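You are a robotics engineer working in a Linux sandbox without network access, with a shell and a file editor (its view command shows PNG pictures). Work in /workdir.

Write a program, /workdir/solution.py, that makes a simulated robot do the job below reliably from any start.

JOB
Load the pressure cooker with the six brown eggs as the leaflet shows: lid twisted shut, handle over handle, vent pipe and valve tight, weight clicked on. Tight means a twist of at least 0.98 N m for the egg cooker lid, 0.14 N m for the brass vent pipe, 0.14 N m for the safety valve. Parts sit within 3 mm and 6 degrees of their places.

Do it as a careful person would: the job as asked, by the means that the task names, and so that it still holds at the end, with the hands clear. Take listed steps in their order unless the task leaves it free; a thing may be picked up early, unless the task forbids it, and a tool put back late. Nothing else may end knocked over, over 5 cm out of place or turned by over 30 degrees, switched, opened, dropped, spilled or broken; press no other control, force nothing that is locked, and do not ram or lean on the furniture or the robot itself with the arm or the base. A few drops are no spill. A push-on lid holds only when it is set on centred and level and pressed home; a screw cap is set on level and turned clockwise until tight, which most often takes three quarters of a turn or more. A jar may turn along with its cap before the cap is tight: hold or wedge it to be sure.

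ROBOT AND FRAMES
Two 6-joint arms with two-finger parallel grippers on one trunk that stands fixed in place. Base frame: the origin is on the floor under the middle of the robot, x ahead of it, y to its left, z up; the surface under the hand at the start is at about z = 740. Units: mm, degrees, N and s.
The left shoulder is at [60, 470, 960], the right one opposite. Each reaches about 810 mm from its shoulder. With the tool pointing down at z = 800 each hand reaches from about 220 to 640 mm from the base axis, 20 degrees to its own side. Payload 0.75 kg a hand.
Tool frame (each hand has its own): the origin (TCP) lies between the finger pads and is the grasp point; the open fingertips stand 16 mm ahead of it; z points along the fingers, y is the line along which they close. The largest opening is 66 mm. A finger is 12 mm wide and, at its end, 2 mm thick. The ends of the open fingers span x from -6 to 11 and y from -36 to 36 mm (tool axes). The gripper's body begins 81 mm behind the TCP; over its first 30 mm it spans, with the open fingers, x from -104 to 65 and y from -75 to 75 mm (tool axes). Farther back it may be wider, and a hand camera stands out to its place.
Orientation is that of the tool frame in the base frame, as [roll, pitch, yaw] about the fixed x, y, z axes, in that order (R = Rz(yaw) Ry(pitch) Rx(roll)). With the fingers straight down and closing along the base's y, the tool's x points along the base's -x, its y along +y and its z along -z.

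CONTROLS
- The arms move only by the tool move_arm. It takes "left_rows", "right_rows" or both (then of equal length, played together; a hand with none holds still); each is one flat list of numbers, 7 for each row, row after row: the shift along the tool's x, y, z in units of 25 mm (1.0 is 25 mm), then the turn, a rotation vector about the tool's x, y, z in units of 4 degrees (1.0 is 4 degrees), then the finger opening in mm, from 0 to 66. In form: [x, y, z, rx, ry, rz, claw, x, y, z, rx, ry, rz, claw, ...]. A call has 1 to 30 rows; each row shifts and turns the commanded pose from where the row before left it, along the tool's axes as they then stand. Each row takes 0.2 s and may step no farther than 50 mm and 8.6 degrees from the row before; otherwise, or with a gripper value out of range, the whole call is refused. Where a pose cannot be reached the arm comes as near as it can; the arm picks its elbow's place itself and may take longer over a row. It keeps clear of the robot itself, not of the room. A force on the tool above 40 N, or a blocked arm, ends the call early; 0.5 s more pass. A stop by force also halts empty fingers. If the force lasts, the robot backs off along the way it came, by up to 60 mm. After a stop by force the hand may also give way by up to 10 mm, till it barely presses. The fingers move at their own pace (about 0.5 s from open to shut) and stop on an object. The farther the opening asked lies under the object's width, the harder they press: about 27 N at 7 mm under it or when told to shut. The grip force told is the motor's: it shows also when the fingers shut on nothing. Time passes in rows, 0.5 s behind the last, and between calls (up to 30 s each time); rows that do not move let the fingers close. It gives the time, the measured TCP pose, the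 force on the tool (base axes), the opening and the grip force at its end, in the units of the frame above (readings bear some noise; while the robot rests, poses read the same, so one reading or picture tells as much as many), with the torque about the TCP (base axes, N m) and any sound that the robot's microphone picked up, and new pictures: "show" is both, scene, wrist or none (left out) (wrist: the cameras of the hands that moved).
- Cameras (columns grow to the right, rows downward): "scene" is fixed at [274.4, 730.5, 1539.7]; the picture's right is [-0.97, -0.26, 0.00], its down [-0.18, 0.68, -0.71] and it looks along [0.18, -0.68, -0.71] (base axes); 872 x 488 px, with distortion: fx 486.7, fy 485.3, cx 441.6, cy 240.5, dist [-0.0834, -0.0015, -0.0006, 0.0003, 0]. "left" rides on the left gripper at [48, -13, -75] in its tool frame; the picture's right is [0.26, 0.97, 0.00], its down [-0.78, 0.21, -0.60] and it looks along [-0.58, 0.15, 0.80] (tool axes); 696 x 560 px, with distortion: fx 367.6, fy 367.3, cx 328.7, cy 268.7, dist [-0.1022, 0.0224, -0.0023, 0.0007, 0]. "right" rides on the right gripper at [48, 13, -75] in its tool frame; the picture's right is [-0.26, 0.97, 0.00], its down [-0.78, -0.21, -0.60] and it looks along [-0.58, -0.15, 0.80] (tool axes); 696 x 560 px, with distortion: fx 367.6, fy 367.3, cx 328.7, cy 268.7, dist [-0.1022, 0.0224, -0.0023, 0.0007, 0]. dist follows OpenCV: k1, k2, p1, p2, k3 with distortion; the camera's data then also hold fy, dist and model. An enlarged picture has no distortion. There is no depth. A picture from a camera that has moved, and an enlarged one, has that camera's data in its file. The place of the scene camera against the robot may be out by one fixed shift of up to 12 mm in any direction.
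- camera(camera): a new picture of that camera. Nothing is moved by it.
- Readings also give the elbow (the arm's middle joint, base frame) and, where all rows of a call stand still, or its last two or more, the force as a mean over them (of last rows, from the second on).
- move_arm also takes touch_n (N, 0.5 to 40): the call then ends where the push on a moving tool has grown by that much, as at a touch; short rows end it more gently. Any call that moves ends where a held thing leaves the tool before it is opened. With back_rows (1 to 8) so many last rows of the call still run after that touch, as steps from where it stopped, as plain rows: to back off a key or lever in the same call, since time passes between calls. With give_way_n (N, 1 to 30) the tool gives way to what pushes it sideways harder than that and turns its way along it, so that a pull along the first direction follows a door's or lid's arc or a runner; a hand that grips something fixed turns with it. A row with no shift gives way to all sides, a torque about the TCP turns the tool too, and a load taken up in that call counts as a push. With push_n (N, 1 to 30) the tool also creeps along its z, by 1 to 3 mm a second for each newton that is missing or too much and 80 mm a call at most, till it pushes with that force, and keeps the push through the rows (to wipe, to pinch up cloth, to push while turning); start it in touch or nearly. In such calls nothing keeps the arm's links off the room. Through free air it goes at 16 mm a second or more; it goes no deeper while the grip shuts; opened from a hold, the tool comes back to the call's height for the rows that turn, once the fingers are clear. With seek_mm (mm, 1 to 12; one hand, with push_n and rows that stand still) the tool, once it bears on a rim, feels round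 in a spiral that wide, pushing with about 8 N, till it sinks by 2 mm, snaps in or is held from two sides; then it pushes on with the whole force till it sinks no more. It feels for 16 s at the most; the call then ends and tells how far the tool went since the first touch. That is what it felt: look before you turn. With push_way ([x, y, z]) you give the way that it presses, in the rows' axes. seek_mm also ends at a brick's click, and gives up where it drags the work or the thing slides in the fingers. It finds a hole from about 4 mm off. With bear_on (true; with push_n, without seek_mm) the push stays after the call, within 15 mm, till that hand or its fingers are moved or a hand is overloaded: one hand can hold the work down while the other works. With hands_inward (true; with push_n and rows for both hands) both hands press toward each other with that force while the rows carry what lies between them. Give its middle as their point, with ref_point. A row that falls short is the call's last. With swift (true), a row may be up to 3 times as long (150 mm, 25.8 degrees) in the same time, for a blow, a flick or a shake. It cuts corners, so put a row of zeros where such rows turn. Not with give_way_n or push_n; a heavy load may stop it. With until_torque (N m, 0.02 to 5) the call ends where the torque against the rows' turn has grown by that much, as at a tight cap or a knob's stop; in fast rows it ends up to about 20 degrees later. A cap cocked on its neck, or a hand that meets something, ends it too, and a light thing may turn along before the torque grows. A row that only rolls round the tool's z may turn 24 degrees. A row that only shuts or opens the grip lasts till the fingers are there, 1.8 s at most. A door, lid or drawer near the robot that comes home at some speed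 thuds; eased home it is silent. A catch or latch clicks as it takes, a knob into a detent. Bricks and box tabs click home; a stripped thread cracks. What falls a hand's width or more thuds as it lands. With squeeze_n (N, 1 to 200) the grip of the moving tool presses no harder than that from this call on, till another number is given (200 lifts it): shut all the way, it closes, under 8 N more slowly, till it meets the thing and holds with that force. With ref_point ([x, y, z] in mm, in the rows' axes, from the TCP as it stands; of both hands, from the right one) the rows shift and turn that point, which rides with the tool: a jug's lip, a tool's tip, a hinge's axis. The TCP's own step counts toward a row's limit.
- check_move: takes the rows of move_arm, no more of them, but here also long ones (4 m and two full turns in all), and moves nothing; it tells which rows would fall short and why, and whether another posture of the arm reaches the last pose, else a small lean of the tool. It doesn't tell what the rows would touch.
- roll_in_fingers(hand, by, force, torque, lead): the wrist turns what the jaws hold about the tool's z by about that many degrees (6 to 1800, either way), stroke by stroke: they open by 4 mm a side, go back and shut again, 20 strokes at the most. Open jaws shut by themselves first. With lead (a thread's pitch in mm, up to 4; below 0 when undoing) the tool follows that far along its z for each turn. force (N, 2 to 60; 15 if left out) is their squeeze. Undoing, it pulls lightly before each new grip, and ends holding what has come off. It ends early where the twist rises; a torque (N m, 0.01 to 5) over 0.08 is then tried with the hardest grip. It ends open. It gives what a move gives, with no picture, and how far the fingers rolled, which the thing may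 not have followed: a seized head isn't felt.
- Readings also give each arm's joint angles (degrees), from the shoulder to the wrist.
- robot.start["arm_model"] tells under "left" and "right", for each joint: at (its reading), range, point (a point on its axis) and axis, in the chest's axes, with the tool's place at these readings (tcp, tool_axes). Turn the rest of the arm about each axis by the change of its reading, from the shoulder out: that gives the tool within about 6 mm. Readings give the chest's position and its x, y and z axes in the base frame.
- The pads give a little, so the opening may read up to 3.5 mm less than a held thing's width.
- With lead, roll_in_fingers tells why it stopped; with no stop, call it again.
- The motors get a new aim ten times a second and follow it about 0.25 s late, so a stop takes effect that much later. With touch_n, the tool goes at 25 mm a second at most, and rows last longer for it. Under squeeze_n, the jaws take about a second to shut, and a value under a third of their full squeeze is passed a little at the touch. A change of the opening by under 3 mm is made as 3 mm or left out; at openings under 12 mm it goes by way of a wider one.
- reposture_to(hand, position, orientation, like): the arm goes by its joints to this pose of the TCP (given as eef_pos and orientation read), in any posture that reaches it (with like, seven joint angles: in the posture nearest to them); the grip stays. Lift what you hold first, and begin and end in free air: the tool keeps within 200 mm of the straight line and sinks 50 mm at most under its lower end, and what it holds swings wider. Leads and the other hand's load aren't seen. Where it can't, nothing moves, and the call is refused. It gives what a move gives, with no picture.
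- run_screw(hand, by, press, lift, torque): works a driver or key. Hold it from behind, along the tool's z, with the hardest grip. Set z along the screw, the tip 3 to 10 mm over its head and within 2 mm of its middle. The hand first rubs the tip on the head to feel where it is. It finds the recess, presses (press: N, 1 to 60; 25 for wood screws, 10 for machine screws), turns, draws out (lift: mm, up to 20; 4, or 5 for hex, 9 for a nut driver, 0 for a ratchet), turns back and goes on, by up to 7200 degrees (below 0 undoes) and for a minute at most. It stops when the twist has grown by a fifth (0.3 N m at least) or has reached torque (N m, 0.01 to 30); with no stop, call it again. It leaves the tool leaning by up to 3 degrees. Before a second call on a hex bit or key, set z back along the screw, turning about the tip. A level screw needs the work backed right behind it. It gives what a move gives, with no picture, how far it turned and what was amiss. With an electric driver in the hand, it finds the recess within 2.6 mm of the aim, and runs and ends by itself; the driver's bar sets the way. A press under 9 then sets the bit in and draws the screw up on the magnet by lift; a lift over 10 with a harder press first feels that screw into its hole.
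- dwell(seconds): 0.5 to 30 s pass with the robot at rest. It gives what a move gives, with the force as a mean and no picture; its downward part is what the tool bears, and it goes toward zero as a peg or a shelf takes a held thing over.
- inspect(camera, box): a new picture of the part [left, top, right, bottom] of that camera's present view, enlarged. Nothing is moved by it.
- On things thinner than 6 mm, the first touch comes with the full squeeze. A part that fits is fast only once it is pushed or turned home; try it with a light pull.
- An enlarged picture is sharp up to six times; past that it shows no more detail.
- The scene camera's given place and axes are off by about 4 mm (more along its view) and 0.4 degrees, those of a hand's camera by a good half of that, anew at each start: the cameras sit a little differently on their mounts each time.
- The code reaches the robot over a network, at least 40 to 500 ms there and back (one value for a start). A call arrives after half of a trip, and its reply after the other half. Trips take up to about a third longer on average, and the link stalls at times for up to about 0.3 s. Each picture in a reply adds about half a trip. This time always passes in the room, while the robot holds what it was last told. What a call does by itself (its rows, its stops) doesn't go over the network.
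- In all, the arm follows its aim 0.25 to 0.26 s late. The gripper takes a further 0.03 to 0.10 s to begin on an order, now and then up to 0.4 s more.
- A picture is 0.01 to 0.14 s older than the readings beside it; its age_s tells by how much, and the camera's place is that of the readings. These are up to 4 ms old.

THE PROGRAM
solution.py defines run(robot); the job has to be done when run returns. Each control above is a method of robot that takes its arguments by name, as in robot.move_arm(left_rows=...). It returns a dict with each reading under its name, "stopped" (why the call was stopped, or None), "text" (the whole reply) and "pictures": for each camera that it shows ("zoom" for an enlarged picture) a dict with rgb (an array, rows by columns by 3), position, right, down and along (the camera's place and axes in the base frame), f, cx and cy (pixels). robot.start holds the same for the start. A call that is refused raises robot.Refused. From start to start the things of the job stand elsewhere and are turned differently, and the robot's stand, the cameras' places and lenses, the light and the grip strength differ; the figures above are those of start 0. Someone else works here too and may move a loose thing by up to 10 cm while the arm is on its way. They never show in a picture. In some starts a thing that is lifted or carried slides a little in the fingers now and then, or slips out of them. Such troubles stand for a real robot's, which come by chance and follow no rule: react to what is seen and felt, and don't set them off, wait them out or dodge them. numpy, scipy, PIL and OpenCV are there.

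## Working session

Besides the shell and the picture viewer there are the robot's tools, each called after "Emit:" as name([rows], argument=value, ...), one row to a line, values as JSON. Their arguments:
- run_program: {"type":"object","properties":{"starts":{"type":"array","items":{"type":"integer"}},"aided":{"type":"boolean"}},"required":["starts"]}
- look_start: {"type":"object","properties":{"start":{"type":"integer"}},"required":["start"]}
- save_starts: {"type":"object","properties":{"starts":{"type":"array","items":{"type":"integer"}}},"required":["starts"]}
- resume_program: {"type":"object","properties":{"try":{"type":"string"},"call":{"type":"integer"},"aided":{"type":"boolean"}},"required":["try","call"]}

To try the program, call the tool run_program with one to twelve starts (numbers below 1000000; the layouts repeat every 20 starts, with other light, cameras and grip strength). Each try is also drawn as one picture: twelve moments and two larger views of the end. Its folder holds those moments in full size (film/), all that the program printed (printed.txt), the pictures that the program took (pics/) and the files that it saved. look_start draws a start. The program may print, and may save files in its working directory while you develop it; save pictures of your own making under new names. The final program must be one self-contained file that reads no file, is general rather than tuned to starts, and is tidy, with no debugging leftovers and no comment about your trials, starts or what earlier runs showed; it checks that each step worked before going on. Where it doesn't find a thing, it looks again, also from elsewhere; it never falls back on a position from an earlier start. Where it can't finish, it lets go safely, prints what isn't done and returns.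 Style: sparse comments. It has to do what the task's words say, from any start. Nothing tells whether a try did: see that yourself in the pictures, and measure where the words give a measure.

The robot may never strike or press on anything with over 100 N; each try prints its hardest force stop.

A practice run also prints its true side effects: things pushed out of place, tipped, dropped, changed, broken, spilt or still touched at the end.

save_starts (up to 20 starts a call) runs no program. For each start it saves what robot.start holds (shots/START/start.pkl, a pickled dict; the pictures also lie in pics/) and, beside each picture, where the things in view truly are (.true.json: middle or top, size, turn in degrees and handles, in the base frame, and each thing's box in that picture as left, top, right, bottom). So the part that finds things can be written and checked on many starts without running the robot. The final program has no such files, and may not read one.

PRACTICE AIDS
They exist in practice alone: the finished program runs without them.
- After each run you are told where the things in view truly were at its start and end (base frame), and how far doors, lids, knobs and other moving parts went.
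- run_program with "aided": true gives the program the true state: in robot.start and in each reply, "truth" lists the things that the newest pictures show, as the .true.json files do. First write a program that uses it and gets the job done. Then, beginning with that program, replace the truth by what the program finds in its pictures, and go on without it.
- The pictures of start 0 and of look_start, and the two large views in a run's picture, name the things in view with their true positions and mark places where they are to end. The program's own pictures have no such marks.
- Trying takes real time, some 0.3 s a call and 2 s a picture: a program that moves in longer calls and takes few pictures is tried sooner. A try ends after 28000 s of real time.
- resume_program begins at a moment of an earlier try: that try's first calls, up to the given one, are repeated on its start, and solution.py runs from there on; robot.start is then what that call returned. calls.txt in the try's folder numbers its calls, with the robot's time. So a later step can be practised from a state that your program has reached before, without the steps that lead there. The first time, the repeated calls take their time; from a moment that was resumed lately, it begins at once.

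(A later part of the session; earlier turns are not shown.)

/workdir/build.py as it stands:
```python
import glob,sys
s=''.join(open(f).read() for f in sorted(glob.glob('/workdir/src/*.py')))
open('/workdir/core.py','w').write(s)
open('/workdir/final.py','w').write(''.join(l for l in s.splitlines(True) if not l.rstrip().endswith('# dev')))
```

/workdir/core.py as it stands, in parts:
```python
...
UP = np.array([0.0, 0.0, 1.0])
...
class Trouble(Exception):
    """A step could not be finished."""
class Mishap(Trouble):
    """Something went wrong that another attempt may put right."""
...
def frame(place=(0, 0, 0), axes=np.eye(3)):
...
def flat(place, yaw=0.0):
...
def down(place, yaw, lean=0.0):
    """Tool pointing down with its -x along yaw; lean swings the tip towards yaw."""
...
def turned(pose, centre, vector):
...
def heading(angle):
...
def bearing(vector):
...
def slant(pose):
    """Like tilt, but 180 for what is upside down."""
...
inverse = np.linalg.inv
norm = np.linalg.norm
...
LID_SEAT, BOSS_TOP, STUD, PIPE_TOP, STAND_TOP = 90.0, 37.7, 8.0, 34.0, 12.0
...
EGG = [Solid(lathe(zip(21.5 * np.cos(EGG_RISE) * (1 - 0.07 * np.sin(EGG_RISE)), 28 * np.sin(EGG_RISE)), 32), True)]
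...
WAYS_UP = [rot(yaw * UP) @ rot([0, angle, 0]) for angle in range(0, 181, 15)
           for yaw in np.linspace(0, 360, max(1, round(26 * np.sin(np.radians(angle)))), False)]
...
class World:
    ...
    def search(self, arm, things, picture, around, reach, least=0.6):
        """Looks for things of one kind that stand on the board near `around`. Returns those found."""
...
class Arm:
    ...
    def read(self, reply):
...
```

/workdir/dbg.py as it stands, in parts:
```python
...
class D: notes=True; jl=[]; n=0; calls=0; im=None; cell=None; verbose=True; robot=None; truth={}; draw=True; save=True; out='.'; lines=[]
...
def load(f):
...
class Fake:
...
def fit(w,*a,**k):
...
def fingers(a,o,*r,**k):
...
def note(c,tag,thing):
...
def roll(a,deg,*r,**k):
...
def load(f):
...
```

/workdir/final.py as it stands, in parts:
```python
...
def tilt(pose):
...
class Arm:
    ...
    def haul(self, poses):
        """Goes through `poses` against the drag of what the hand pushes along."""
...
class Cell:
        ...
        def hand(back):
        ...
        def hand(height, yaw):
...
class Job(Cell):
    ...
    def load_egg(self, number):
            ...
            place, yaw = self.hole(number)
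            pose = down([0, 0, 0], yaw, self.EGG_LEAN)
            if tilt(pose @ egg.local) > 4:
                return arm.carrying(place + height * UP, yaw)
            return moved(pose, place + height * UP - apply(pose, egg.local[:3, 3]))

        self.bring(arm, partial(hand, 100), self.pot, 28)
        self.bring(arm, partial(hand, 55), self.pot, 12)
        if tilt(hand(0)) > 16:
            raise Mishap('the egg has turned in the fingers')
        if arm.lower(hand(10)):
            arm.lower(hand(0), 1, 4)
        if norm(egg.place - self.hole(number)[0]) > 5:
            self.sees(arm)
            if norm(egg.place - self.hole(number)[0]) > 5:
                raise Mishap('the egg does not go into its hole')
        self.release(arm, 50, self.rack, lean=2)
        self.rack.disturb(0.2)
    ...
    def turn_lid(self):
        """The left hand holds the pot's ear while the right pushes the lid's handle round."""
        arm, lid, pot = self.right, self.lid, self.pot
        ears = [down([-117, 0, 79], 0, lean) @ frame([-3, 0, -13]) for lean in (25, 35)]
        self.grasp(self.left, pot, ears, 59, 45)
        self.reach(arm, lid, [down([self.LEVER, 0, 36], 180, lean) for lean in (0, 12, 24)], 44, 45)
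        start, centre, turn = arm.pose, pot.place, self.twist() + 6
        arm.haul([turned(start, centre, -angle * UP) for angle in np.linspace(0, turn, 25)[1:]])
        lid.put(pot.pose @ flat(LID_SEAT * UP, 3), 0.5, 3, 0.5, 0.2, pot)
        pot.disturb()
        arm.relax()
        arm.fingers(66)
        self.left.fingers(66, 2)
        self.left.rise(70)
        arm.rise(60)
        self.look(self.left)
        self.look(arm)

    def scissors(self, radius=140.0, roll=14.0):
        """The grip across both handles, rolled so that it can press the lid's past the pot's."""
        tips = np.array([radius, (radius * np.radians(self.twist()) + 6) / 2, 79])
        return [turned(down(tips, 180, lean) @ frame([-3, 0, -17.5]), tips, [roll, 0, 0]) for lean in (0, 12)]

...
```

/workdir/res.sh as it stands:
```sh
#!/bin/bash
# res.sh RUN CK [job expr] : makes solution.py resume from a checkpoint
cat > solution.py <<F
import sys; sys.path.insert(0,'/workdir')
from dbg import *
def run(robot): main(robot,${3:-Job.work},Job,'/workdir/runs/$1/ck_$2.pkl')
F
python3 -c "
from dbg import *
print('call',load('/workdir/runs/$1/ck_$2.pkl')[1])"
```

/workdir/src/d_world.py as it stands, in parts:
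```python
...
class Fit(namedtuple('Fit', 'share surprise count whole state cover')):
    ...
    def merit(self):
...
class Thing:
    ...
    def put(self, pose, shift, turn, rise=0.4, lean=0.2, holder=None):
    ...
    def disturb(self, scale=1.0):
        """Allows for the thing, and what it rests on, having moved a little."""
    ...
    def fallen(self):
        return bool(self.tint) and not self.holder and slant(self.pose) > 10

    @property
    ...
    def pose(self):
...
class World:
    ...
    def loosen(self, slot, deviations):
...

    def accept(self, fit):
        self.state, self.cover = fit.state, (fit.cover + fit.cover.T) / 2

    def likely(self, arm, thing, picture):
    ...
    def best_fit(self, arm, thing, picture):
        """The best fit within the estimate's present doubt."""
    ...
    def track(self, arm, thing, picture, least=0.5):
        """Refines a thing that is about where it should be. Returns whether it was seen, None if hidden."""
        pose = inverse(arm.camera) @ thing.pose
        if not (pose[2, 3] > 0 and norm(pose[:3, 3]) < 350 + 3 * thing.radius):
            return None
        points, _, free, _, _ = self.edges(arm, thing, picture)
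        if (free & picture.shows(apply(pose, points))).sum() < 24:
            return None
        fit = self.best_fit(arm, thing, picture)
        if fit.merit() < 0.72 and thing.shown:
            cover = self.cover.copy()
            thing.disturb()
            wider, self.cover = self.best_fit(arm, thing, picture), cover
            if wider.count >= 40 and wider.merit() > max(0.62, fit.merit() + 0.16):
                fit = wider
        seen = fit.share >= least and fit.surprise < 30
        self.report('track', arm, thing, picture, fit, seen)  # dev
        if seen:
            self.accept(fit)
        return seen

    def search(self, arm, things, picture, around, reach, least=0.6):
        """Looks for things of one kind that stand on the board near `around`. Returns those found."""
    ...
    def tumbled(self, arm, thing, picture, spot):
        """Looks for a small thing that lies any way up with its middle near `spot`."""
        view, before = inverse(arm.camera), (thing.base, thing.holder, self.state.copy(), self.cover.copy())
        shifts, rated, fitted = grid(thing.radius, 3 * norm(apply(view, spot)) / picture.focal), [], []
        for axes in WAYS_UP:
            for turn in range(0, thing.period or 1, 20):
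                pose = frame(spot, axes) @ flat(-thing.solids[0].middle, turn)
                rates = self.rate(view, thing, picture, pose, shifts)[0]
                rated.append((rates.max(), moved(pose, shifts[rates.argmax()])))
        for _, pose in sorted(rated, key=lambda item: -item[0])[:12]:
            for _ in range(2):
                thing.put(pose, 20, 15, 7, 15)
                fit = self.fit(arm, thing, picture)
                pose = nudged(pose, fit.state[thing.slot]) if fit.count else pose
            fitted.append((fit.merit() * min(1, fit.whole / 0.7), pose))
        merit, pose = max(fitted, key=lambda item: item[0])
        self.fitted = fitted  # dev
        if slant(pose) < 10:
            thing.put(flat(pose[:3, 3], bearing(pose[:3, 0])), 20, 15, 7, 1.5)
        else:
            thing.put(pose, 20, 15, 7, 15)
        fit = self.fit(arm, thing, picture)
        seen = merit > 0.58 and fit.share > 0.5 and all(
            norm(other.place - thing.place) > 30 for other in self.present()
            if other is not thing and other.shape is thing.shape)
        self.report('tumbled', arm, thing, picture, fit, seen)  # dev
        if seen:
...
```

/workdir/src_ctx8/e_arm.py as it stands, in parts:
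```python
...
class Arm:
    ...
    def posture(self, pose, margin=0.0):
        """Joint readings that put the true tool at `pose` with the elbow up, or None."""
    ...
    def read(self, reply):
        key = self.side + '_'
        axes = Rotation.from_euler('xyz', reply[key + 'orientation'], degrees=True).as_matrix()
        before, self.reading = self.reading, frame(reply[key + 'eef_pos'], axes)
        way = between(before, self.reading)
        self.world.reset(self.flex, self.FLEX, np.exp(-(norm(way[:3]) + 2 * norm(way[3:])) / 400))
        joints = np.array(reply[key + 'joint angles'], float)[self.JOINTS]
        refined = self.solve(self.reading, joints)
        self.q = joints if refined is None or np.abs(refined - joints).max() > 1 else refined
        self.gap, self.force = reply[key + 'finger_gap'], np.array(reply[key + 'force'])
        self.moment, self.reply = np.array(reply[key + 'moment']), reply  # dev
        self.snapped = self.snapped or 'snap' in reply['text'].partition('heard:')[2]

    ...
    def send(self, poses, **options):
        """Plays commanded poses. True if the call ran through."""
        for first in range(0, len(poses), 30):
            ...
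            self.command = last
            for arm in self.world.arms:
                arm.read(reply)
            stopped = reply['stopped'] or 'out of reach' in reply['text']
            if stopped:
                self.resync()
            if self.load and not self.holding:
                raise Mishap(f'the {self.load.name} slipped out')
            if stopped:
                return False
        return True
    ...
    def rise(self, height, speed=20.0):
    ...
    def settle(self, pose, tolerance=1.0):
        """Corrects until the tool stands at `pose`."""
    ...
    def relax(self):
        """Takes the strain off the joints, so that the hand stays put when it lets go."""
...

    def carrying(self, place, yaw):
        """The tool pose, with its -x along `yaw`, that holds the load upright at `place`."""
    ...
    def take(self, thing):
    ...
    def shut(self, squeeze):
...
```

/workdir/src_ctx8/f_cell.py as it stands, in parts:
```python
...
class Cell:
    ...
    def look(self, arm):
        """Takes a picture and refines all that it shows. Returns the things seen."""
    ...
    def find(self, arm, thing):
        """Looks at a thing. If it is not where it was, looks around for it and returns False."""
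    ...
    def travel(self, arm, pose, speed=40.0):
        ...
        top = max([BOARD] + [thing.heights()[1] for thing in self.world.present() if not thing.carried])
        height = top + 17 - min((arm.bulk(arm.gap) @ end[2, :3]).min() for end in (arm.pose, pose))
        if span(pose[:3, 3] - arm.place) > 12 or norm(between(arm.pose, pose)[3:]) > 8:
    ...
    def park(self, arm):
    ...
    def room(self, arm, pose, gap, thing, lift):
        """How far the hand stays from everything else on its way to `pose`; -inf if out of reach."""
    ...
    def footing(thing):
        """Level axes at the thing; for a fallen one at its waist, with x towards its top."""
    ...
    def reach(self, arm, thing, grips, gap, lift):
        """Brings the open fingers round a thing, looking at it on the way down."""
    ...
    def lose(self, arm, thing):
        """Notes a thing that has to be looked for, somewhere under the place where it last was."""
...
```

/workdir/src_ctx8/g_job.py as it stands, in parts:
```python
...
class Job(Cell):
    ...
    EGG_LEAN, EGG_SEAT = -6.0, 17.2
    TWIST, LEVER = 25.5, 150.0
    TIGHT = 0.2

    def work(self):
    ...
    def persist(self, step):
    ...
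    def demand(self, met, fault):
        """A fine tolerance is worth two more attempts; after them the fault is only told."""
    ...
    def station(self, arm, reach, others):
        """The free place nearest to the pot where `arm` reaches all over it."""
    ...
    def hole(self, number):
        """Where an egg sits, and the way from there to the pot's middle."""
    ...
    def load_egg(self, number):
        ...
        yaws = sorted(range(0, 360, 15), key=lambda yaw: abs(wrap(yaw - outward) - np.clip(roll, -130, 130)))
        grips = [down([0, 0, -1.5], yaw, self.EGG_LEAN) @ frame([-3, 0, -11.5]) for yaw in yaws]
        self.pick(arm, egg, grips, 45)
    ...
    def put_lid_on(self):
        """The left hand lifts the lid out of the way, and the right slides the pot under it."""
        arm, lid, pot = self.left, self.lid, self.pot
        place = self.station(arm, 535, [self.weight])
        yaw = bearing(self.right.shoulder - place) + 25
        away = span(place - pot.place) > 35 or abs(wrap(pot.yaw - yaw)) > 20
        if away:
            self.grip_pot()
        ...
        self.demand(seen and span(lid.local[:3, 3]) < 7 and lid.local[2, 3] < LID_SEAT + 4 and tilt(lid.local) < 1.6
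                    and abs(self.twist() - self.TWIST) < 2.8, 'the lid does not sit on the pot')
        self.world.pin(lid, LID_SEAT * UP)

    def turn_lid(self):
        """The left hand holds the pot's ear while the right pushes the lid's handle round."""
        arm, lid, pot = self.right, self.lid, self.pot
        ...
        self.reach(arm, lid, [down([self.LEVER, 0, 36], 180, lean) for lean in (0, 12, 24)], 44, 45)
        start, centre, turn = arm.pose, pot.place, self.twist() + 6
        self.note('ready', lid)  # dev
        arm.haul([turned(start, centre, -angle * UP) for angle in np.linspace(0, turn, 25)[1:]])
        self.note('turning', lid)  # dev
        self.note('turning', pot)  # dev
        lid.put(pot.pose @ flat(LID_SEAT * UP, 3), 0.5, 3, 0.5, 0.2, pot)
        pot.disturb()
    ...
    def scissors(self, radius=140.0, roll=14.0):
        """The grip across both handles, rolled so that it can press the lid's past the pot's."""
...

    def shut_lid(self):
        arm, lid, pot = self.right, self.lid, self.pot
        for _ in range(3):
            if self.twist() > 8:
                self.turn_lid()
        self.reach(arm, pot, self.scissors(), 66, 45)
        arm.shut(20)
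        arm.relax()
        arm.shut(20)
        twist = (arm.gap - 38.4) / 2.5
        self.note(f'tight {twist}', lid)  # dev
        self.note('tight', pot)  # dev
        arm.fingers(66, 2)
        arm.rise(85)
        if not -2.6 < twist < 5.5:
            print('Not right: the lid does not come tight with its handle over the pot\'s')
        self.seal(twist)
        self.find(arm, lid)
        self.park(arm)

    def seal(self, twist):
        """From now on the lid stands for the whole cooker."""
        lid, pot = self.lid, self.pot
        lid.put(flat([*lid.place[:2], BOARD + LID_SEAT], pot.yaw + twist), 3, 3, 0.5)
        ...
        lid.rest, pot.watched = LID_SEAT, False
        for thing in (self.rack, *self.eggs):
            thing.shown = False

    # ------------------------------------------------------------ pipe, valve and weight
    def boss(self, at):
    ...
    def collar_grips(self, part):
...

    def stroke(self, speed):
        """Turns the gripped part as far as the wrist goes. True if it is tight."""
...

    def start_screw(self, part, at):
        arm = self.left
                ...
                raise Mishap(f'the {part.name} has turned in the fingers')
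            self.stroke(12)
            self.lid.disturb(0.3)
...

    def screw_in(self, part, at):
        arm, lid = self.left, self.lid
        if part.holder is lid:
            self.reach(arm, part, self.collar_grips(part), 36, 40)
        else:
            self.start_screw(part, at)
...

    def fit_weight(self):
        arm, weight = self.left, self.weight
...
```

```bash
cd /workdir && python3 - <<'E'
import json,re,glob,numpy as np
t=json.load(open(glob.glob('shots/0/pics/*scene*.true.json')[0])) if glob.glob('shots/0/pics/*scene*.true.json') else None
if t:
    for x in (t if isinstance(t,list) else t.get('things',t)):
        if isinstance(x,dict) and 'egg' not in x['name'][:9] or 'tray' in str(x) or 'carton' in str(x): print({k:v for k,v in x.items() if k!='box'})
rows=[]
for r in sorted(glob.glob('runs/03[2-6]*/log.txt')):
    L=open(r).read().split('\n')
    for i,l in enumerate(L):
        m=re.search(r'\] ([lr]) n\d+ at \[(.*?)\] lag \[(.*?)\].* gap ([\d.]+) supp (-?[\d.]+)',l)
        if m:
            lag=[float(v) for v in m[3].split()]; at=[float(v) for v in m[2].split()]
            nxt=next((x for x in L[i+1:i+6] if 'NOTE' in x or '] ' in x and 'look' not in x),'')
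            rows.append((r[5:16],m[1],at[2],lag[2],float(m[4]),float(m[5]),nxt.strip()[:60]))
s=np.array([x[5] for x in rows]); print(len(s),np.histogram(s,[-20,-3,0,1,2,3,4,5,6,8,12,40])[0])
for x in rows:
    if 3<=x[5]<5.5: print(*x)
E
```

```text
{'name': 'brass vent pipe', 'centre': [380.0, 370.0, 777.0], 'size': [24.0, 24.0, 42.0], 'yaw': -90.0, 'tilt': 0, 'foot_top_z': [756.0, 798.0]}
{'name': 'safety valve', 'centre': [380.0, 305.0, 768.0], 'size': [27.0, 23.0, 24.0], 'yaw': -90.0, 'tilt': 0, 'foot_top_z': [756.0, 780.0]}
{'name': 'whistle weight', 'centre': [380.0, 240.0, 770.0], 'size': [28.0, 28.0, 36.0], 'yaw': -90.0, 'tilt': 0, 'foot_top_z': [752.0, 788.0]}
{'name': 'cooker parts board', 'centre': [500.0, -20.0, 754.0], 'size': [860.0, 330.0, 28.0], 'yaw': -90.0, 'tilt': 0, 'foot_top_z': [740.0, 768.0]}
1690 [ 46 994 500  82  15  12  15   7   8   8   3]
032_start27 l 903.9 0.3 22.7 3.0 [494] l n1 at [445.4  78.9 903.9] lag [ 0.1  0.1 -2.3  0.1 -
032_start27 l 906.4 -1.9 22.1 4.5 NOTE in [-0.   0.2  3.8]: safety valve est [453.4 138.2 883.
032_start27 l 920.3 -0.4 26.2 3.5 [655] l n1 at [439.6  85.5 918.6] lag [ 0.8  0.5 -1.6  0.  -
032_start27 l 947.7 -2.4 0.0 3.7 NOTE to press: weight est [443.5  85.6 894.9] yaw 25.1 tilt 
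033_start28 l 788.8 -2.1 22.0 3.8 NOTE home [ 1.4 -0.8  7.7]: vent pipe est [384.1 367.9 771.7
033_start28 l 781.5 -0.9 22.0 4.1 NOTE home [0.2 0.9 0.6]: vent pipe est [382.9 369.5 764.4] y
034_start29 l 901.2 -1.0 27.6 3.0 NOTE set down: lid est [437.2  78.7 840.9] yaw 283.3 tilt 0.
034_start29 l 890.7 -1.5 27.6 4.3 NOTE set down: lid est [436.6  77.4 841.9] yaw 283.1 tilt 0.
034_start30 l 904.4 -4.5 22.7 3.1 [612] l n2 at [434.1  86.3 904.3] lag [-0.5 -0.2 -7.   0.5  
034_start30 l 947.2 0.4 0.0 3.7 NOTE to press: weight est [431.5  89.5 894.2] yaw 27.9 tilt 
035_start29 l 777.1 -4.6 22.0 4.2 [608] l fingers 38.0 {} gap 38.1 force 0.1 at [596.9 269.8 7
035_start29 l 784.4 0.4 22.0 4.5 NOTE home [ 0.8 -0.3  5.7]: vent pipe est [375.7 371.2 769.7
035_start29 l 778.8 -0.9 22.0 3.3 NOTE home [0.5 0.3 0.3]: vent pipe est [375.3 371.9 764.4] y
035_start29 l 902.9 -4.4 22.8 4.8 NOTE in [-0.5  0.2  3.8]: vent pipe est [433.1  78.8 883.6] 
035_start29 l 904.0 -1.8 22.0 4.5 NOTE in [-0.4  0.4  3.6]: safety valve est [442.8 137.2 883.
035_start29 l 918.8 -3.6 26.9 5.3 NOTE in [ 0.6 -0.4 13.3]: weight est [430.   85.1 893.1] yaw
035_start29 l 946.0 -2.5 0.0 5.4 NOTE to press: weight est [429.5  85.8 893.5] yaw 22.3 tilt 
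036_start31 r 844.0 -2.6 21.1 4.0 rack 0.87/0/188 [ 2.5  0.2 88.4] 50.7; pot 0.58/1/46 [ 448. 
036_start32 r 841.3 -2.3 21.0 4.7 rack 0.96/0/200 [ 2.9 -0.1 85.8] 50.8; pot 0.83/1/40 [ 439.8
036_start32 l 902.3 -4.2 22.6 4.1 NOTE in [-0.1  0.2  3.3]: vent pipe est [428.8  78.  882.9] 
036_start32 l 904.7 -1.1 22.2 4.4 NOTE in [ 0.3 -0.5  3.5]: safety valve est [438.8 135.5 883.
036_start32 l 946.6 -3.4 0.0 4.6 NOTE to press: weight est [425.9  82.6 892.8] yaw 27.2 tilt 
036_start33 r 841.8 -3.0 20.9 4.9 rack 0.85/0/197 [ 2.7  0.3 86. ] 33.6; pot 0.84/0/39 [ 437.6
036_start34 r 842.0 -2.8 21.1 5.0 rack 0.92/1/190 [ 2.5 -0.3 86.1] 51.5; pot 0.77/1/41 [ 443.2
036_start34 r 799.2 -0.1 42.1 3.0 NOTE set down [ 0.2 -0.1 -0.9]: egg est [ 424.6 -167.4  790.
036_start35 r 799.1 0.5 41.9 3.6 NOTE set down [-0.6 -0.2 -1.5]: egg est [460.3 -63.3 789.8] 
036_start35 l 894.8 -2.0 27.7 4.7 NOTE set down: lid est [439.7  73.7 842.9] yaw 285.1 tilt 0.
036_start35 l 903.5 -3.7 22.6 3.8 [482] l n2 at [433.3  72.4 903.5] lag [-0.3  0.3 -6.7  0.5  
036_start36 r 915.7 -2.1 21.1 3.4 NO rack 0.36/14/194 [-0.2 -2.1 78.1] 51.4 t1.8; pot 0.92/1/1
036_start36 r 848.0 -5.0 18.2 4.5 NOTE home [ 5.1 -7.3 17.9]: rack est [ 569.4 -287.3  769.9] 
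```

```bash
cd /workdir && python3 - <<'E'
def sub(p,*pairs):
    s=open(p).read()
    for a,b in zip(pairs[::2],pairs[1::2]):
        assert s.count(a)==1,(p,a,s.count(a)); s=s.replace(a,b)
    open(p,'w').write(s)
sub('src/d_world.py',
'''        if fit.merit() < 0.72 and thing.shown:
            cover = self.cover.copy()
            thing.disturb()
            wider, self.cover = self.best_fit(arm, thing, picture), cover
''','''        if fit.merit() < 0.72 and thing.shown and (thing.holder is arm or not thing.carried):
            cover = self.cover.copy()
            thing.disturb()
            wider = self.best_fit(arm, thing, picture)
            if wider.share > 0.72 and wider.surprise > 20:
                self.loosen(arm.offset, np.full(6, 0.7))
                wider = self.best_fit(arm, thing, picture)
            self.cover = cover
''',
'''        if seen:
            self.accept(fit)
        return seen

    def search(''','''        if seen:
            self.accept(fit, min(1, (fit.share - 0.38) / 0.27))
        return seen

    def search(''',
'''    def accept(self, fit):
        self.state, self.cover = fit.state, (fit.cover + fit.cover.T) / 2
''','''    def accept(self, fit, trust=1.0):
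        """Takes a fit in; `trust` is the chance that it is right."""
        change = fit.state - self.state
        cover = trust * fit.cover + (1 - trust) * (self.cover + trust * np.outer(change, change))
        self.state, self.cover = self.state + trust * change, (cover + cover.T) / 2
''',
'''        return bool(self.tint) and not self.holder and slant(self.pose) > 10
''','''        return bool(self.tint) and not self.holder and slant(self.pose) > (10 if self.footed else 30)

    @property
    def footed(self):
        return self.shape is not EGG
''',
'''        for axes in WAYS_UP:
''','''        for axes in [axes for axes in WAYS_UP if thing.footed or axes[2, 2] > -0.4]:
''',
'''        if slant(pose) < 10:
''','''        if slant(pose) < 10 and thing.footed:
''')
sub('src/e_arm.py',
'''        self.moment, self.reply = np.array(reply[key + 'moment']), reply  # dev
''','''        self.moment = np.array(reply[key + 'moment'])
        self.reply = reply  # dev
''',
'''            if self.load and not self.holding:
                raise Mishap(f'the {self.load.name} slipped out')
''','''            for arm in self.world.arms:
                if arm.load and not arm.holding:
                    raise Mishap(f'the {arm.load.name} slipped out')
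''',
'''    FLEX =''','''    WRIST_FRICTION = 0.09
    FLEX =''',
'''    def carrying(self''','''    def wrench(self, angle):
        """Rolls on a little. Returns the torque that it takes."""
        self.slack[5] = -1
        self.send([self.command @ flat([0, 0, 0], angle)] * 5)
        return -self.moment @ self.pose[:3, 2] - self.WRIST_FRICTION

    def carrying(self''')
sub('src/f_cell.py','height = top + 17 -','height = top + 20 -')
s=open('src/g_job.py').read()
a=s[s.index("    def stroke(self"):s.index("    def start_screw(")]
b=s[s.index("    def screw_in(self"):s.index("    def fit_weight(")]
c=s[s.index("    def shut_lid(self"):s.index("    def seal(")]
sub('src/g_job.py',
'TWIST, LEVER = 25.5, 150.0','TWIST, LEVER = 24.8, 150.0','TIGHT = 0.2\n','TIGHT = 0.23\n',
'frame([-3, 0, -11.5])','frame([-3, 0, -7])',
'abs(self.twist() - self.TWIST) < 2.8','abs(self.twist() - self.TWIST) < 2',
'''    def turn_lid(self):
        """The left hand holds the pot's ear while the right pushes the lid's handle round."""''',
'''    def turn_lid(self, goal):
        """The left hand holds the pot's ear while the right pushes the lid's handle round towards `goal`."""''',
'''        start, centre, turn = arm.pose, pot.place, self.twist() + 6
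''','''        start, centre, turn = arm.pose, pot.place, goal - self.twist()
''',
'turned(start, centre, -angle * UP) for angle','turned(start, centre, angle * UP) for angle',
'flat(LID_SEAT * UP, 3), 0.5, 3, 0.5, 0.2, pot)','flat(LID_SEAT * UP, goal - 6 * np.sign(turn)), 0.5, 4, 0.5, 0.2, pot)',
c,'''    def shut_lid(self):
        arm, lid, pot = self.right, self.lid, self.pot
        for _ in range(3):
            if self.twist() > 8:
                self.turn_lid(-6)
        self.reach(arm, pot, self.scissors(), 66, 45)
        arm.shut(20)
        arm.relax()
        arm.shut(20)
        twist = (arm.gap - 38.4) / 2.5
        self.note(f'tight {twist}', lid)  # dev
        self.note('tight', pot)  # dev
        arm.fingers(66, 2)
        arm.rise(85)
        if not -2.6 < twist < (3.3 if self.attempt < 2 else 5.5):
            lid.put(pot.pose @ flat(LID_SEAT * UP, twist), 0.5, 2, 0.5, 0.2, pot)
            pot.disturb()
            self.turn_lid(self.TWIST + 16)
            self.persist(self.put_lid_on)
            raise Mishap("the lid did not come tight with its handle over the pot's")
        self.seal(twist)

''',
'''        arm, lid, pot = self.left, self.lid, self.pot
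        place = self.station(arm, 535, [self.weight])
''','''        arm, lid, pot = self.left, self.lid, self.pot
        if lid.holder:
            self.park(self.right)
        place = self.station(arm, 535, [self.weight])
''',
a,'''    def run_down(self):
        """Turns the gripped part as far as the wrist goes. False where it begins to bind."""
        return self.left.roll(self.left.q[5] + 164, 11.3, until_torque=0.12)

    def tighten(self):
        """Turns the gripped part on in small steps. Returns the twist that it came to take."""
        arm, twists = self.left, [0.0, 0.0]
        while len(twists) < 16 and arm.q[5] > -168 and np.mean(twists[-2:]) < self.TIGHT:
            twists.append(arm.wrench(3))
        print('twists', np.round(twists, 2).tolist(), arm.gap)  # dev
        return np.convolve(twists, [0.5, 0.5]).max()

''',
'self.stroke(12)','self.run_down()',
b,'''    def regrip(self, part, at):
        """Rolls the open hand back by sixths of a turn and takes the part by its collar."""
        arm = self.left
        arm.roll(-60 * ((168 - arm.q[5]) // 60))
        self.lid.disturb(0.6)
        if not {part, self.lid} & set(self.look(arm)):
            raise Mishap(f'the {part.name} is not between the fingers')
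        tips = [*part.place[:2], self.boss(at)[2] + 2.5]
        arm.settle(down(tips, bearing(-arm.pose[:3, 0])) @ frame([-0.5, 0, -17.5]))
        arm.relax()
        arm.shut(200)
        if abs(arm.gap - part.width) > 4.5:
            self.lose(arm, part)
            raise Mishap(f'the grip on the {part.name} missed')

    def screw_in(self, part, at):
        arm, lid = self.left, self.lid

        def seat(yaw):
            part.put(flat(self.boss(at) + 1.5 * UP, yaw), 0.5, 3, 1.5, holder=lid)

        if norm(part.place - self.boss(at)) < 10:
            seat(part.yaw)
            on_lid = inverse(self.footing(lid)) @ self.footing(part)
            self.reach(arm, lid, [on_lid @ grip for grip in self.collar_grips(part)], 36, 40)
        else:
            self.start_screw(part, at)
        twist = 0.0
        for _ in range(12):
            seat(bearing(arm.pose[:3, 1]))
            self.regrip(part, at)
            twist = self.tighten() if twist > 0.08 or not self.run_down() else 0.0
            self.note(f'turn {twist:.2f}', part)  # dev
            held = abs(arm.gap - part.width) < 4.5
            arm.relax()
            arm.fingers(36)
            seat(bearing(arm.pose[:3, 1]))
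            if not held:
                raise Mishap(f'the {part.name} has left the fingers')
            if twist >= self.TIGHT:
                break
        else:
            raise Trouble(f'the {part.name} does not get tight')
        arm.rise(70)
        lid.disturb(1.5)
        self.find(arm, lid)
        self.note(f'tight {part.place - self.boss(at)}', part)  # dev
        self.note('tight', lid)  # dev
        self.demand(norm(part.place - self.boss(at)) < 2.5, f'the {part.name} is not down on its boss')

''',
'''        for thing in (self.rack, *self.eggs):
            thing.shown = False
''','''        for thing in (self.rack, *self.eggs):
            thing.shown = False
''',
'''        arm, lid = self.left, self.lid

        def seat(yaw):''','''        arm, lid = self.left, self.lid
        self.park(self.right)

        def seat(yaw):''',
'''        self.seal(twist)

''','''        self.seal(twist)
        self.look(arm)

''')
E
python3 build.py; python3 - <<'E'
from dbg import *
D.robot=Fake(None)
c=load('runs/036_start32/ck_09.pkl')[0]
arm=c.right
for lean in (0,12,24):
    g=c.footing(c.lid)@down([c.LEVER,0,36],180,lean)
    print(lean,[(a,None if (q:=arm.posture(turned(g,c.pot.place,a*UP),4)) is None else q.round().tolist()) for a in(-31,0,16,22)])
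c=load('runs/036_start32/ck_07.pkl')[0]; arm=c.right; egg=c.eggs[5]
place,yaw=c.hole(5)
for lean in(-20,-16,-12,-6,0,6,12):
  print(lean,[round(c.room(arm,turned(down(place-1.5*UP,yaw,lean)@frame([-3,0,-7]),place,side*heading(yaw)),50,egg,0),1) for side in(0,6,12,16)])
E
```

```text
0 [(-31, [51.0, 39.0, 66.0, -1.0, 76.0, -19.0]), (0, [45.0, 55.0, 37.0, -1.0, 89.0, -56.0]), (16, None), (22, None)]
12 [(-31, [49.0, 32.0, 80.0, 5.0, 58.0, -24.0]), (0, [41.0, 48.0, 50.0, 10.0, 77.0, -62.0]), (16, None), (22, None)]
24 [(-31, [47.0, 27.0, 91.0, 15.0, 42.0, -33.0]), (0, [37.0, 45.0, 60.0, 23.0, 69.0, -71.0]), (16, None), (22, None)]
-20 [np.float64(-6.5), np.float64(-10.2), np.float64(-14.9), np.float64(-17.4)]
-16 [np.float64(-4.9), np.float64(-8.7), np.float64(-13.3), np.float64(-16.0)]
-12 [np.float64(-3.2), np.float64(-7.1), np.float64(-11.1), np.float64(-13.6)]
-6 [np.float64(-1.0), np.float64(-4.4), np.float64(-7.6), np.float64(-9.8)]
0 [np.float64(-1.0), np.float64(-1.6), np.float64(-4.8), np.float64(-6.5)]
6 [np.float64(-0.5), np.float64(-3.3), np.float64(-3.4), np.float64(-3.5)]
12 [np.float64(-2.1), np.float64(-6.3), np.float64(-5.1), np.float64(-4.5)]
```

```bash
cd /workdir && python3 - <<'E'
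from dbg import *
D.robot=Fake(None)
for r in ('036_start32','036_start33','036_start31'):
  c=load(f'runs/{r}/ck_09.pkl')[0]; arm=c.right
  for lever in (125,150,190):
    out=[]
    for lean,yaw in ((0,180),(12,180),(24,180),(35,180),(24,170),(35,165)):
        g=c.footing(c.lid)@down([lever,0,36],yaw,lean)
        ok=[a for a in range(-32,40,2) if arm.posture(turned(g,c.pot.place,a*UP)) is not None]
        out.append((lean,yaw,ok[0],ok[-1]) if ok else None)
    print(r,lever,out)
E
```

```text
036_start32 125 [(0, 180, -32, -2), (12, 180, -32, 6), (24, 180, -32, 10), (35, 180, -32, 12), (24, 170, -32, 14), (35, 165, -32, 20)]
036_start32 150 [(0, 180, -32, 4), (12, 180, -32, 8), (24, 180, -32, 12), (35, 180, -32, 14), (24, 170, -32, 16), (35, 165, -32, 20)]
036_start32 190 [(0, 180, -32, 8), (12, 180, -32, 12), (24, 180, -32, 12), (35, 180, -32, 14), (24, 170, -32, 16), (35, 165, -32, 20)]
036_start33 125 [(0, 180, -32, 4), (12, 180, -32, 10), (24, 180, -32, 14), (35, 180, -32, 14), (24, 170, -32, 18), (35, 165, -32, 22)]
036_start33 150 [(0, 180, -32, 8), (12, 180, -32, 12), (24, 180, -32, 14), (35, 180, -32, 14), (24, 170, -32, 18), (35, 165, -32, 22)]
036_start33 190 [(0, 180, -32, 12), (12, 180, -32, 14), (24, 180, -32, 14), (35, 180, -32, 14), (24, 170, -32, 18), (35, 165, -32, 20)]
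036_start31 125 [(0, 180, -32, 4), (12, 180, -32, 10), (24, 180, -32, 14), (35, 180, -32, 16), (24, 170, -32, 18), (35, 165, -32, 22)]
036_start31 150 [(0, 180, -32, 8), (12, 180, -32, 12), (24, 180, -32, 14), (35, 180, -32, 16), (24, 170, -32, 18), (35, 165, -32, 22)]
036_start31 190 [(0, 180, -32, 12), (12, 180, -32, 14), (24, 180, -32, 14), (35, 180, -32, 16), (24, 170, -32, 18), (35, 165, -28, 20)]
```

```bash
cd /workdir && cat > ed.py <<'E'
def sub(p,*pairs):
    p='/workdir/src/'+p; s=open(p).read()
    for a,b in zip(pairs[::2],pairs[1::2]):
        assert s.count(a)==1,(p,a,s.count(a)); s=s.replace(a,b)
    open(p,'w').write(s)
def part(p,a,b):
    s=open('/workdir/src/'+p).read(); return s[s.index(a):s.index(b)]
E
python3 - <<'E'
from ed import *
sub('g_job.py',
part('g_job.py','    def scissors(self','    def seal('),'''    def squeeze_handles(self, radius=140.0, roll=14.0):
        """Shuts the fingers across both handles, rolled so that the lid's can pass the pot's. Returns the twist left."""
        arm, lid, pot = self.right, self.lid, self.pot
        tips = np.array([radius, (radius * np.radians(self.twist()) + 6) / 2, 79])
        grips = [turned(down(tips, 180, lean) @ frame([-3, 0, -17.5]), tips, [roll, 0, 0]) for lean in (0, 12)]
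        self.reach(arm, pot, grips, 66, 45)
        arm.shut(20)
        arm.relax()
        arm.shut(20)
        twist = (arm.gap - 38.4) / 2.5
        self.note(f'tight {twist}', lid)  # dev
        self.note('tight', pot)  # dev
        lid.put(pot.pose @ flat(LID_SEAT * UP, twist), 0.5, 1.5, 0.5, 0.2, pot)
        pot.disturb()
        arm.fingers(66, 2)
        arm.rise(85)
        return twist

    def shut_lid(self):
        """A lid whose thread has not taken lets its handle pass the pot's; it is set on anew."""
        for _ in range(3):
            if self.twist() > 8:
                self.turn_lid(-6, (0, 12, 24))
        twist = self.squeeze_handles() if self.twist() < 10 else self.twist()
        if -2.6 < twist < (3.3 if self.attempt < 2 else 5.5):
            return self.seal(twist)
        if twist > 0:
            self.turn_lid(self.TWIST + 12, (24, 12))
        self.persist(self.put_lid_on)
        raise Mishap("the lid did not come tight with its handle over the pot's")

''',
'def turn_lid(self, goal):','def turn_lid(self, goal, leans):',
'180, lean) for lean in (0, 12, 24)], 44, 45)','180, lean) for lean in leans], 44, 45)',
'''        arm.haul([turned(start, centre, angle * UP) for angle in np.linspace(0, turn, 25)[1:]])
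''','''        arc = [turned(start, centre, angle * UP) for angle in np.linspace(0, turn, 25)[1:]]
        arm.haul([pose for pose in arc if arm.posture(pose) is not None])
''',
'''        for thing in (self.rack, *self.eggs):
            thing.shown = False
''','''        for thing in (self.rack, *self.eggs):
            thing.shown = False
        self.look(self.right)
''',
'''        if tilt(hand(0)) > 16:
''','''        if tilt(hand(0)) > 9 and self.room(arm, hand(0), 50, egg, 0) < -5:
''')
E
python3 build.py; python3 -m pyflakes final.py 2>/dev/null | head; ./res.sh 036_start33 09
```

```text
call 448
```

Emit:
resume_program(try="036_start33", call=448, aided=true)

```text
start 33: the program ran to its end; ended at 1138 s after 384 calls; force stops 0; side effects: none; picture: runs/041_start33/film.png
truly, at the start (base frame, mm): egg rack middle [570.0, -275.0, 797.0], turned -90.0 degrees; brown egg middle [433.0, -270.0, 785.0], turned -90.0 degrees; brown egg middle [433.0, -335.0, 785.0], turned -90.0 degrees; brown egg middle [433.0, -400.0, 785.0], turned -90.0 degrees; brown egg middle [371.0, -270.0, 785.0], turned -90.0 degrees; brown egg middle [371.0, -335.0, 785.0], turned -90.0 degrees; brown egg middle [371.0, -400.0, 785.0], turned -90.0 degrees; egg cooker lid middle [502.0, 236.0, 779.0], turned -55.0 degrees; brass vent pipe middle [380.0, 370.0, 777.0], turned -90.0 degrees; safety valve middle [380.0, 305.0, 768.0], turned -90.0 degrees; whistle weight middle [380.0, 240.0, 770.0], turned -90.0 degrees; egg cooker pot middle [508.0, -51.0, 802.0], turned -50.0 degrees; cooker parts board middle [500.0, -20.0, 754.0], turned -90.0 degrees
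truly, at the end (base frame, mm): egg cooker lid middle [413.0, 11.0, 869.0], turned -9.0 degrees; brass vent pipe middle [422.0, 69.0, 893.0], turned -13.0 degrees; safety valve middle [430.0, 127.0, 884.0], turned -13.0 degrees; whistle weight middle [422.0, 69.0, 910.0], turned -158.0 degrees
[547] Again: the lid did not come tight with its handle over the pot's
step 10 done at t=798/798 attempt 1
[688] twists [0.0, 0.0, 0.22, 0.3] 22.1
[766] twists [0.0, 0.0, 0.22, 0.23, 0.35] 22.3
step 13 done at t=1129/1129 attempt 0
calls 832 looks 132 cpu 38 wall 1061
```

```bash
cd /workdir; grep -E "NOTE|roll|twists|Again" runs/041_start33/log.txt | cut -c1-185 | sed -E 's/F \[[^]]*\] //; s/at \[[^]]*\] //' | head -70
```

```text
   NOTE ready: lid est [424.4  68.3 842.1] yaw 286.2 tilt 0.1 [-0.  0.] | true [429.9  67.2 842. ] yaw 286 tilt 0 z [842.0, 897.0] 
   NOTE turning: lid est [424.4  68.3 842.1] yaw 286.2 tilt 0.1 [-0.  0.] | true [429.2  67.  843. ] yaw 257 tilt 0 z [843.0, 897.0] 
   NOTE turning: pot est [424.7  68.2 752.1] yaw 260.2 tilt 0.1 [-0.1 -0. ] | true [429.4  66.8 752. ] yaw 260 tilt 0 z [752.0, 852.0] 
   NOTE turned: lid est [424.   68.1 842. ] yaw 256.7 tilt 0.0 [-0.  0.] | true [430.2  66.8 842. ] yaw 256 tilt 0 z [842.0, 897.0] 
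   NOTE turned: pot est [424.3  68.1 752.1] yaw 260.2 tilt 0.1 [-0.1 -0. ] | true [429.4  66.8 752. ] yaw 260 tilt 0 z [752.0, 852.0] 
   NOTE tight -2.919999999999999: lid est [424.1  68.3 842.1] yaw 256.7 tilt 0.0 [-0.  0.] | true [429.2  66.8 842. ] yaw 256 tilt 0 z [842.0, 897.0] 
   NOTE tight: pot est [424.4  68.2 752.2] yaw 260.2 tilt 0.1 [-0.1 -0. ] | true [429.4  66.8 752. ] yaw 260 tilt 0 z [752.0, 852.0] 
   NOTE gripped: lid est [423.   68.7 842.2] yaw 256.4 tilt 0.2 [-0.   0.2] | true [429.1  67.5 842. ] yaw 255 tilt 0 z [842.0, 896.0] 
   NOTE lifted: lid est [421.6  68.6 893.6] yaw 256.4 tilt 1.7 [0.1 1.7] | true [428.2  66.8 891. ] yaw 256 tilt 2 z [891.0, 959.0] 
   NOTE over: lid est [421.4  70.6 879.5] yaw 283.9 tilt 0.6 [ 0.5 -0.3] | true [427.8  68.8 877. ] yaw 284 tilt 1 z [877.0, 935.0] 
   NOTE close: lid est [419.5  70.5 865.1] yaw 283.6 tilt 0.4 [ 0.4 -0.2] | true [425.8  67.8 863. ] yaw 284 tilt 0 z [863.0, 920.0] 
   NOTE set down: lid est [421.8  68.3 843. ] yaw 283.9 tilt 0.2 [-0.1  0.2] | true [426.8  66.8 840. ] yaw 284 tilt 1 z [840.0, 900.0] 
   NOTE released [ 0.1 -0.9 90. ] 25.3: lid est [420.4  69.5 842.1] yaw 284.3 tilt 0.3 [0.1 0.3] | true [426.8  67.8 842. ] yaw 284 tilt 0 z [842.0, 896.0] 
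   NOTE released: pot est [421.6  69.4 752.1] yaw 259.0 tilt 0.2 [-0.2  0. ] | true [426.3  67.6 752. ] yaw 259 tilt 0 z [752.0, 852.0] 
Again: the lid did not come tight with its handle over the pot's
   NOTE ready: lid est [420.9  69.3 842. ] yaw 284.4 tilt 0.1 [-0.1  0.1] | true [426.8  67.8 842. ] yaw 284 tilt 0 z [842.0, 896.0] 
   NOTE turning: lid est [420.9  69.3 842. ] yaw 284.4 tilt 0.1 [-0.1  0.1] | true [423.1  66.9 842. ] yaw 262 tilt 0 z [842.0, 896.0] 
   NOTE turning: pot est [421.7  69.2 752.2] yaw 259.5 tilt 0.2 [-0.2  0. ] | true [423.1  66.4 752. ] yaw 258 tilt 0 z [752.0, 852.0] 
   NOTE turned: lid est [417.4  68.2 841.7] yaw 261.9 tilt 0.1 [-0.   0.1] | true [423.1  66.9 842. ] yaw 262 tilt 0 z [842.0, 896.0] 
   NOTE turned: pot est [417.9  68.2 752.2] yaw 258.4 tilt 0.2 [-0.2  0. ] | true [423.1  66.4 752. ] yaw 258 tilt 0 z [752.0, 852.0] 
   NOTE tight 1.5599999999999994: lid est [417.4  68.3 841.7] yaw 261.8 tilt 0.1 [-0.   0.1] | true [423.2  66.6 842. ] yaw 260 tilt 0 z [842.0, 896.0] 
   NOTE tight: pot est [418.1  68.4 752.2] yaw 258.4 tilt 0.2 [-0.2  0. ] | true [423.1  66.4 752. ] yaw 258 tilt 0 z [752.0, 852.0] 
   NOTE gripped: vent pipe est [372.3 370.5 764. ] yaw 7.4 tilt 0.0 [-0. -0.] | true [379. 370. 764.] yaw 270 tilt 0 z [756.0, 798.0] 
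   NOTE lifted: vent pipe est [373.4 371.2 805.2] yaw 6.9 tilt 0.4 [-0.4 -0.2] | true [381. 371. 805.] yaw 270 tilt 0 z [797.0, 839.0] 
   NOTE over: vent pipe est [418.2  67.5 908.6] yaw 77.8 tilt 0.4 [-0.  -0.4] | true [424.  66. 908.] yaw 342 tilt 0 z [900.0, 942.0] 
   NOTE over: lid est [417.7  68.  842. ] yaw 260.3 tilt 0.1 [0.  0.1] | true [423.2  66.6 842. ] yaw 260 tilt 0 z [842.0, 896.0] 
   NOTE in [-0.2 -0.1  4.2]: vent pipe est [417.6  68.  883.9] yaw 77.7 tilt 0.2 [-0.1 -0.1] | true [423.  67. 884.] yaw 340 tilt 0 z [876.0, 918.0] 
   [646] roll 317 (11.3,) {'until_torque': 0.12} ok True turned 316.9 q5 -163.8 lag5 -0.53 M [-0.16, 0.04, 0.08] gap 22.5 grip 33.2 t 852.0
   NOTE started [ 0.  -0.6  3.1]: vent pipe est [417.4  67.8 882.8] yaw 120.7 tilt 0.2 [0.2 0.2] | true [423.  67. 883.] yaw 23 tilt 0 z [875.0, 917.0] 
   [651] roll -300 () {} ok True turned -299.6 q5 135.7 lag5 0.80 M [0.06, 0.05, -0.06] gap 35.6 grip 0.2 t 859.3
   [661] roll 300 (11.3,) {'until_torque': 0.12} ok True turned 299.3 q5 -163.4 lag5 -0.45 M [0.08, -0.03, 0.11] gap 22.5 grip 33.1 t 877.5
   NOTE turn 0.00: vent pipe est [416.7  67.6 882.4] yaw 235.0 tilt 0.0 [ 0. -0.] | true [422.  68. 882.] yaw 84 tilt 0 z [874.0, 916.0] 
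   [665] roll -300 () {} ok True turned -299.8 q5 136.4 lag5 0.40 M [0.0, -0.04, -0.1] gap 35.6 grip 0.0 t 883.3
   [675] roll 300 (11.3,) {'until_torque': 0.12} ok True turned 299.5 q5 -163.1 lag5 -0.57 M [0.15, 0.1, 0.08] gap 22.5 grip 33.2 t 903.4
   NOTE turn 0.00: vent pipe est [416.5  68.2 881.5] yaw 236.5 tilt 0.1 [-0.  -0.1] | true [422.  68. 881.] yaw 145 tilt 0 z [873.0, 915.0] 
   [679] roll -300 () {} ok True turned -299.7 q5 136.6 lag5 0.52 M [-0.05, -0.09, -0.08] gap 35.6 grip 0.0 t 909.6
   [686] roll 301 (11.3,) {'until_torque': 0.12} ok False turned 170.1 q5 -33.3 lag5 0.00 M [0.11, 0.16, -0.31] gap 22.1 grip 33.0 t 922.3
twists [0.0, 0.0, 0.22, 0.3] 22.1
   NOTE turn 0.26: vent pipe est [416.3  68.3 880.8] yaw 235.4 tilt 0.1 [-0.  -0.1] | true [422.  68. 880.] yaw 346 tilt 0 z [872.0, 914.0] 
   NOTE tight [-0.1  0.1  0.9]: vent pipe est [415.9  68.9 880.6] yaw 0.9 tilt 0.0 [-0.  0.] | true [422.  68. 880.] yaw 347 tilt 0 z [872.0, 914.0] 
   NOTE tight: lid est [416.   68.8 841.9] yaw 261.0 tilt 0.1 [-0.   0.1] | true [422.2  67.6 842. ] yaw 260 tilt 0 z [842.0, 896.0] 
   NOTE gripped: safety valve est [372.8 305.7 763.6] yaw 0.9 tilt 0.1 [ 0.  -0.1] | true [380. 304. 764.] yaw 270 tilt 0 z [756.0, 780.0] 
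   NOTE lifted: safety valve est [374.1 304.2 803.3] yaw 0.4 tilt 0.3 [0.3 0.2] | true [381. 303. 805.] yaw 270 tilt 0 z [797.0, 821.0] 
   NOTE over: safety valve est [425.7 125.2 908.7] yaw 76.1 tilt 0.4 [ 0.1 -0.4] | true [432. 124. 909.] yaw 346 tilt 0 z [901.0, 926.0] 
   NOTE over: lid est [416.3  68.6 841.9] yaw 261.0 tilt 0.1 [0.  0.1] | true [422.2  67.6 842. ] yaw 260 tilt 0 z [842.0, 896.0] 
   NOTE in [0.5 0.1 3.5]: safety valve est [425.9 126.6 883. ] yaw 76.5 tilt 0.2 [-0.1  0.1] | true [432. 125. 885.] yaw 347 tilt 0 z [877.0, 901.0] 
   [729] roll 317 (11.3,) {'until_torque': 0.12} ok True turned 316.4 q5 -163.4 lag5 -0.57 M [0.1, 0.23, 0.07] gap 22.3 grip 33.4 t 983.8
   NOTE started [-0.2 -0.8  3. ]: safety valve est [425.5 126.2 882.4] yaw 120.6 tilt 0.6 [-0.3  0.6] | true [432. 125. 883.] yaw 30 tilt 0 z [875.0, 899.0] 
   [734] roll -300 () {} ok True turned -299.9 q5 136.4 lag5 0.07 M [-0.03, -0.04, -0.1] gap 36.1 grip 0.1 t 991.6
   [741] roll 300 (11.3,) {'until_torque': 0.12} ok True turned 300.0 q5 -163.6 lag5 -0.55 M [-0.09, -0.24, 0.09] gap 22.3 grip 32.9 t 1009.5
   NOTE turn 0.00: safety valve est [425.9 127.3 881.9] yaw 240.3 tilt 0.1 [-0.1  0. ] | true [432. 126. 882.] yaw 90 tilt 0 z [874.0, 898.0] 
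   [745] roll -300 () {} ok True turned -299.1 q5 135.5 lag5 0.71 M [0.01, -0.06, -0.11] gap 36.1 grip 0.0 t 1015.3
   [751] roll 300 (11.3,) {'until_torque': 0.12} ok True turned 299.8 q5 -163.9 lag5 -0.43 M [-0.21, -0.19, 0.09] gap 22.3 grip 33.1 t 1031.9
   NOTE turn 0.00: safety valve est [425.1 128.  881.1] yaw 240.1 tilt 0.0 [-0. -0.] | true [431. 126. 881.] yaw 150 tilt 0 z [873.0, 897.0] 
   [755] roll -300 () {} ok True turned -299.2 q5 135.2 lag5 0.58 M [0.02, 0.07, -0.08] gap 36.1 grip 0.0 t 1037.8
   [763] roll 299 (11.3,) {'until_torque': 0.12} ok False turned 155.3 q5 -20.3 lag5 0.00 M [0.07, 0.13, -0.28] gap 22.3 grip 32.8 t 1051.5
twists [0.0, 0.0, 0.22, 0.23, 0.35] 22.3
   NOTE turn 0.29: safety valve est [424.1 128.4 880.1] yaw 239.8 tilt 0.0 [-0.  0.] | true [430. 127. 880.] yaw 347 tilt 0 z [872.0, 896.0] 
   NOTE tight [-0.9 -0.3 -0.1]: safety valve est [424.1 127.9 879.4] yaw 17.5 tilt 0.0 [-0. -0.] | true [430. 127. 880.] yaw 347 tilt 0 z [872.0, 896.0] 
   NOTE tight: lid est [415.3  70.4 841.8] yaw 260.4 tilt 0.1 [-0.   0.1] | true [421.2  69.8 842. ] yaw 261 tilt 0 z [842.0, 896.0] 
   NOTE gripped: weight est [373.2 240.7 752.2] yaw 354.3 tilt 0.1 [-0.1  0. ] | true [380. 240. 752.] yaw 0 tilt 0 z [752.0, 788.0] 
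   NOTE lifted: weight est [374.8 239.9 791.4] yaw 353.9 tilt 0.5 [-0.4 -0.2] | true [382. 239. 792.] yaw 0 tilt 0 z [792.0, 829.0] 
   NOTE over: weight est [417.8  69.4 934.1] yaw 286.1 tilt 0.4 [ 0.2 -0.3] | true [424.  69. 934.] yaw 0 tilt 0 z [934.0, 970.0] 
   NOTE over: lid est [415.8  70.8 841.8] yaw 261.1 tilt 0.1 [0.  0.1] | true [421.2  69.8 842. ] yaw 261 tilt 0 z [842.0, 896.0] 
   NOTE in [ 0.1 -0.7 13.2]: weight est [415.9  70.2 892.6] yaw 286.1 tilt 0.3 [-0.1  0.3] | true [422.  70. 893.] yaw 0 tilt 0 z [893.0, 929.0] 
   NOTE to press: weight est [415.8  70.5 893.3] yaw 286.3 tilt 0.1 [-0.1  0.1] | true [422.  69. 893.] yaw 0 tilt 0 z [893.0, 929.0] 
   NOTE pressed: weight est [415.8  70.5 893.3] yaw 286.3 tilt 0.1 [-0.1  0.1] | true [422.  69. 892.] yaw 0 tilt 1 z [892.0, 928.0] 
   NOTE end [-0.1 -0.4 13.6]: weight est [415.8  70.5 893.1] yaw 286.3 tilt 0.1 [-0.1  0. ] | true [422.  69. 892.] yaw 0 tilt 0 z [892.0, 928.0] 
```

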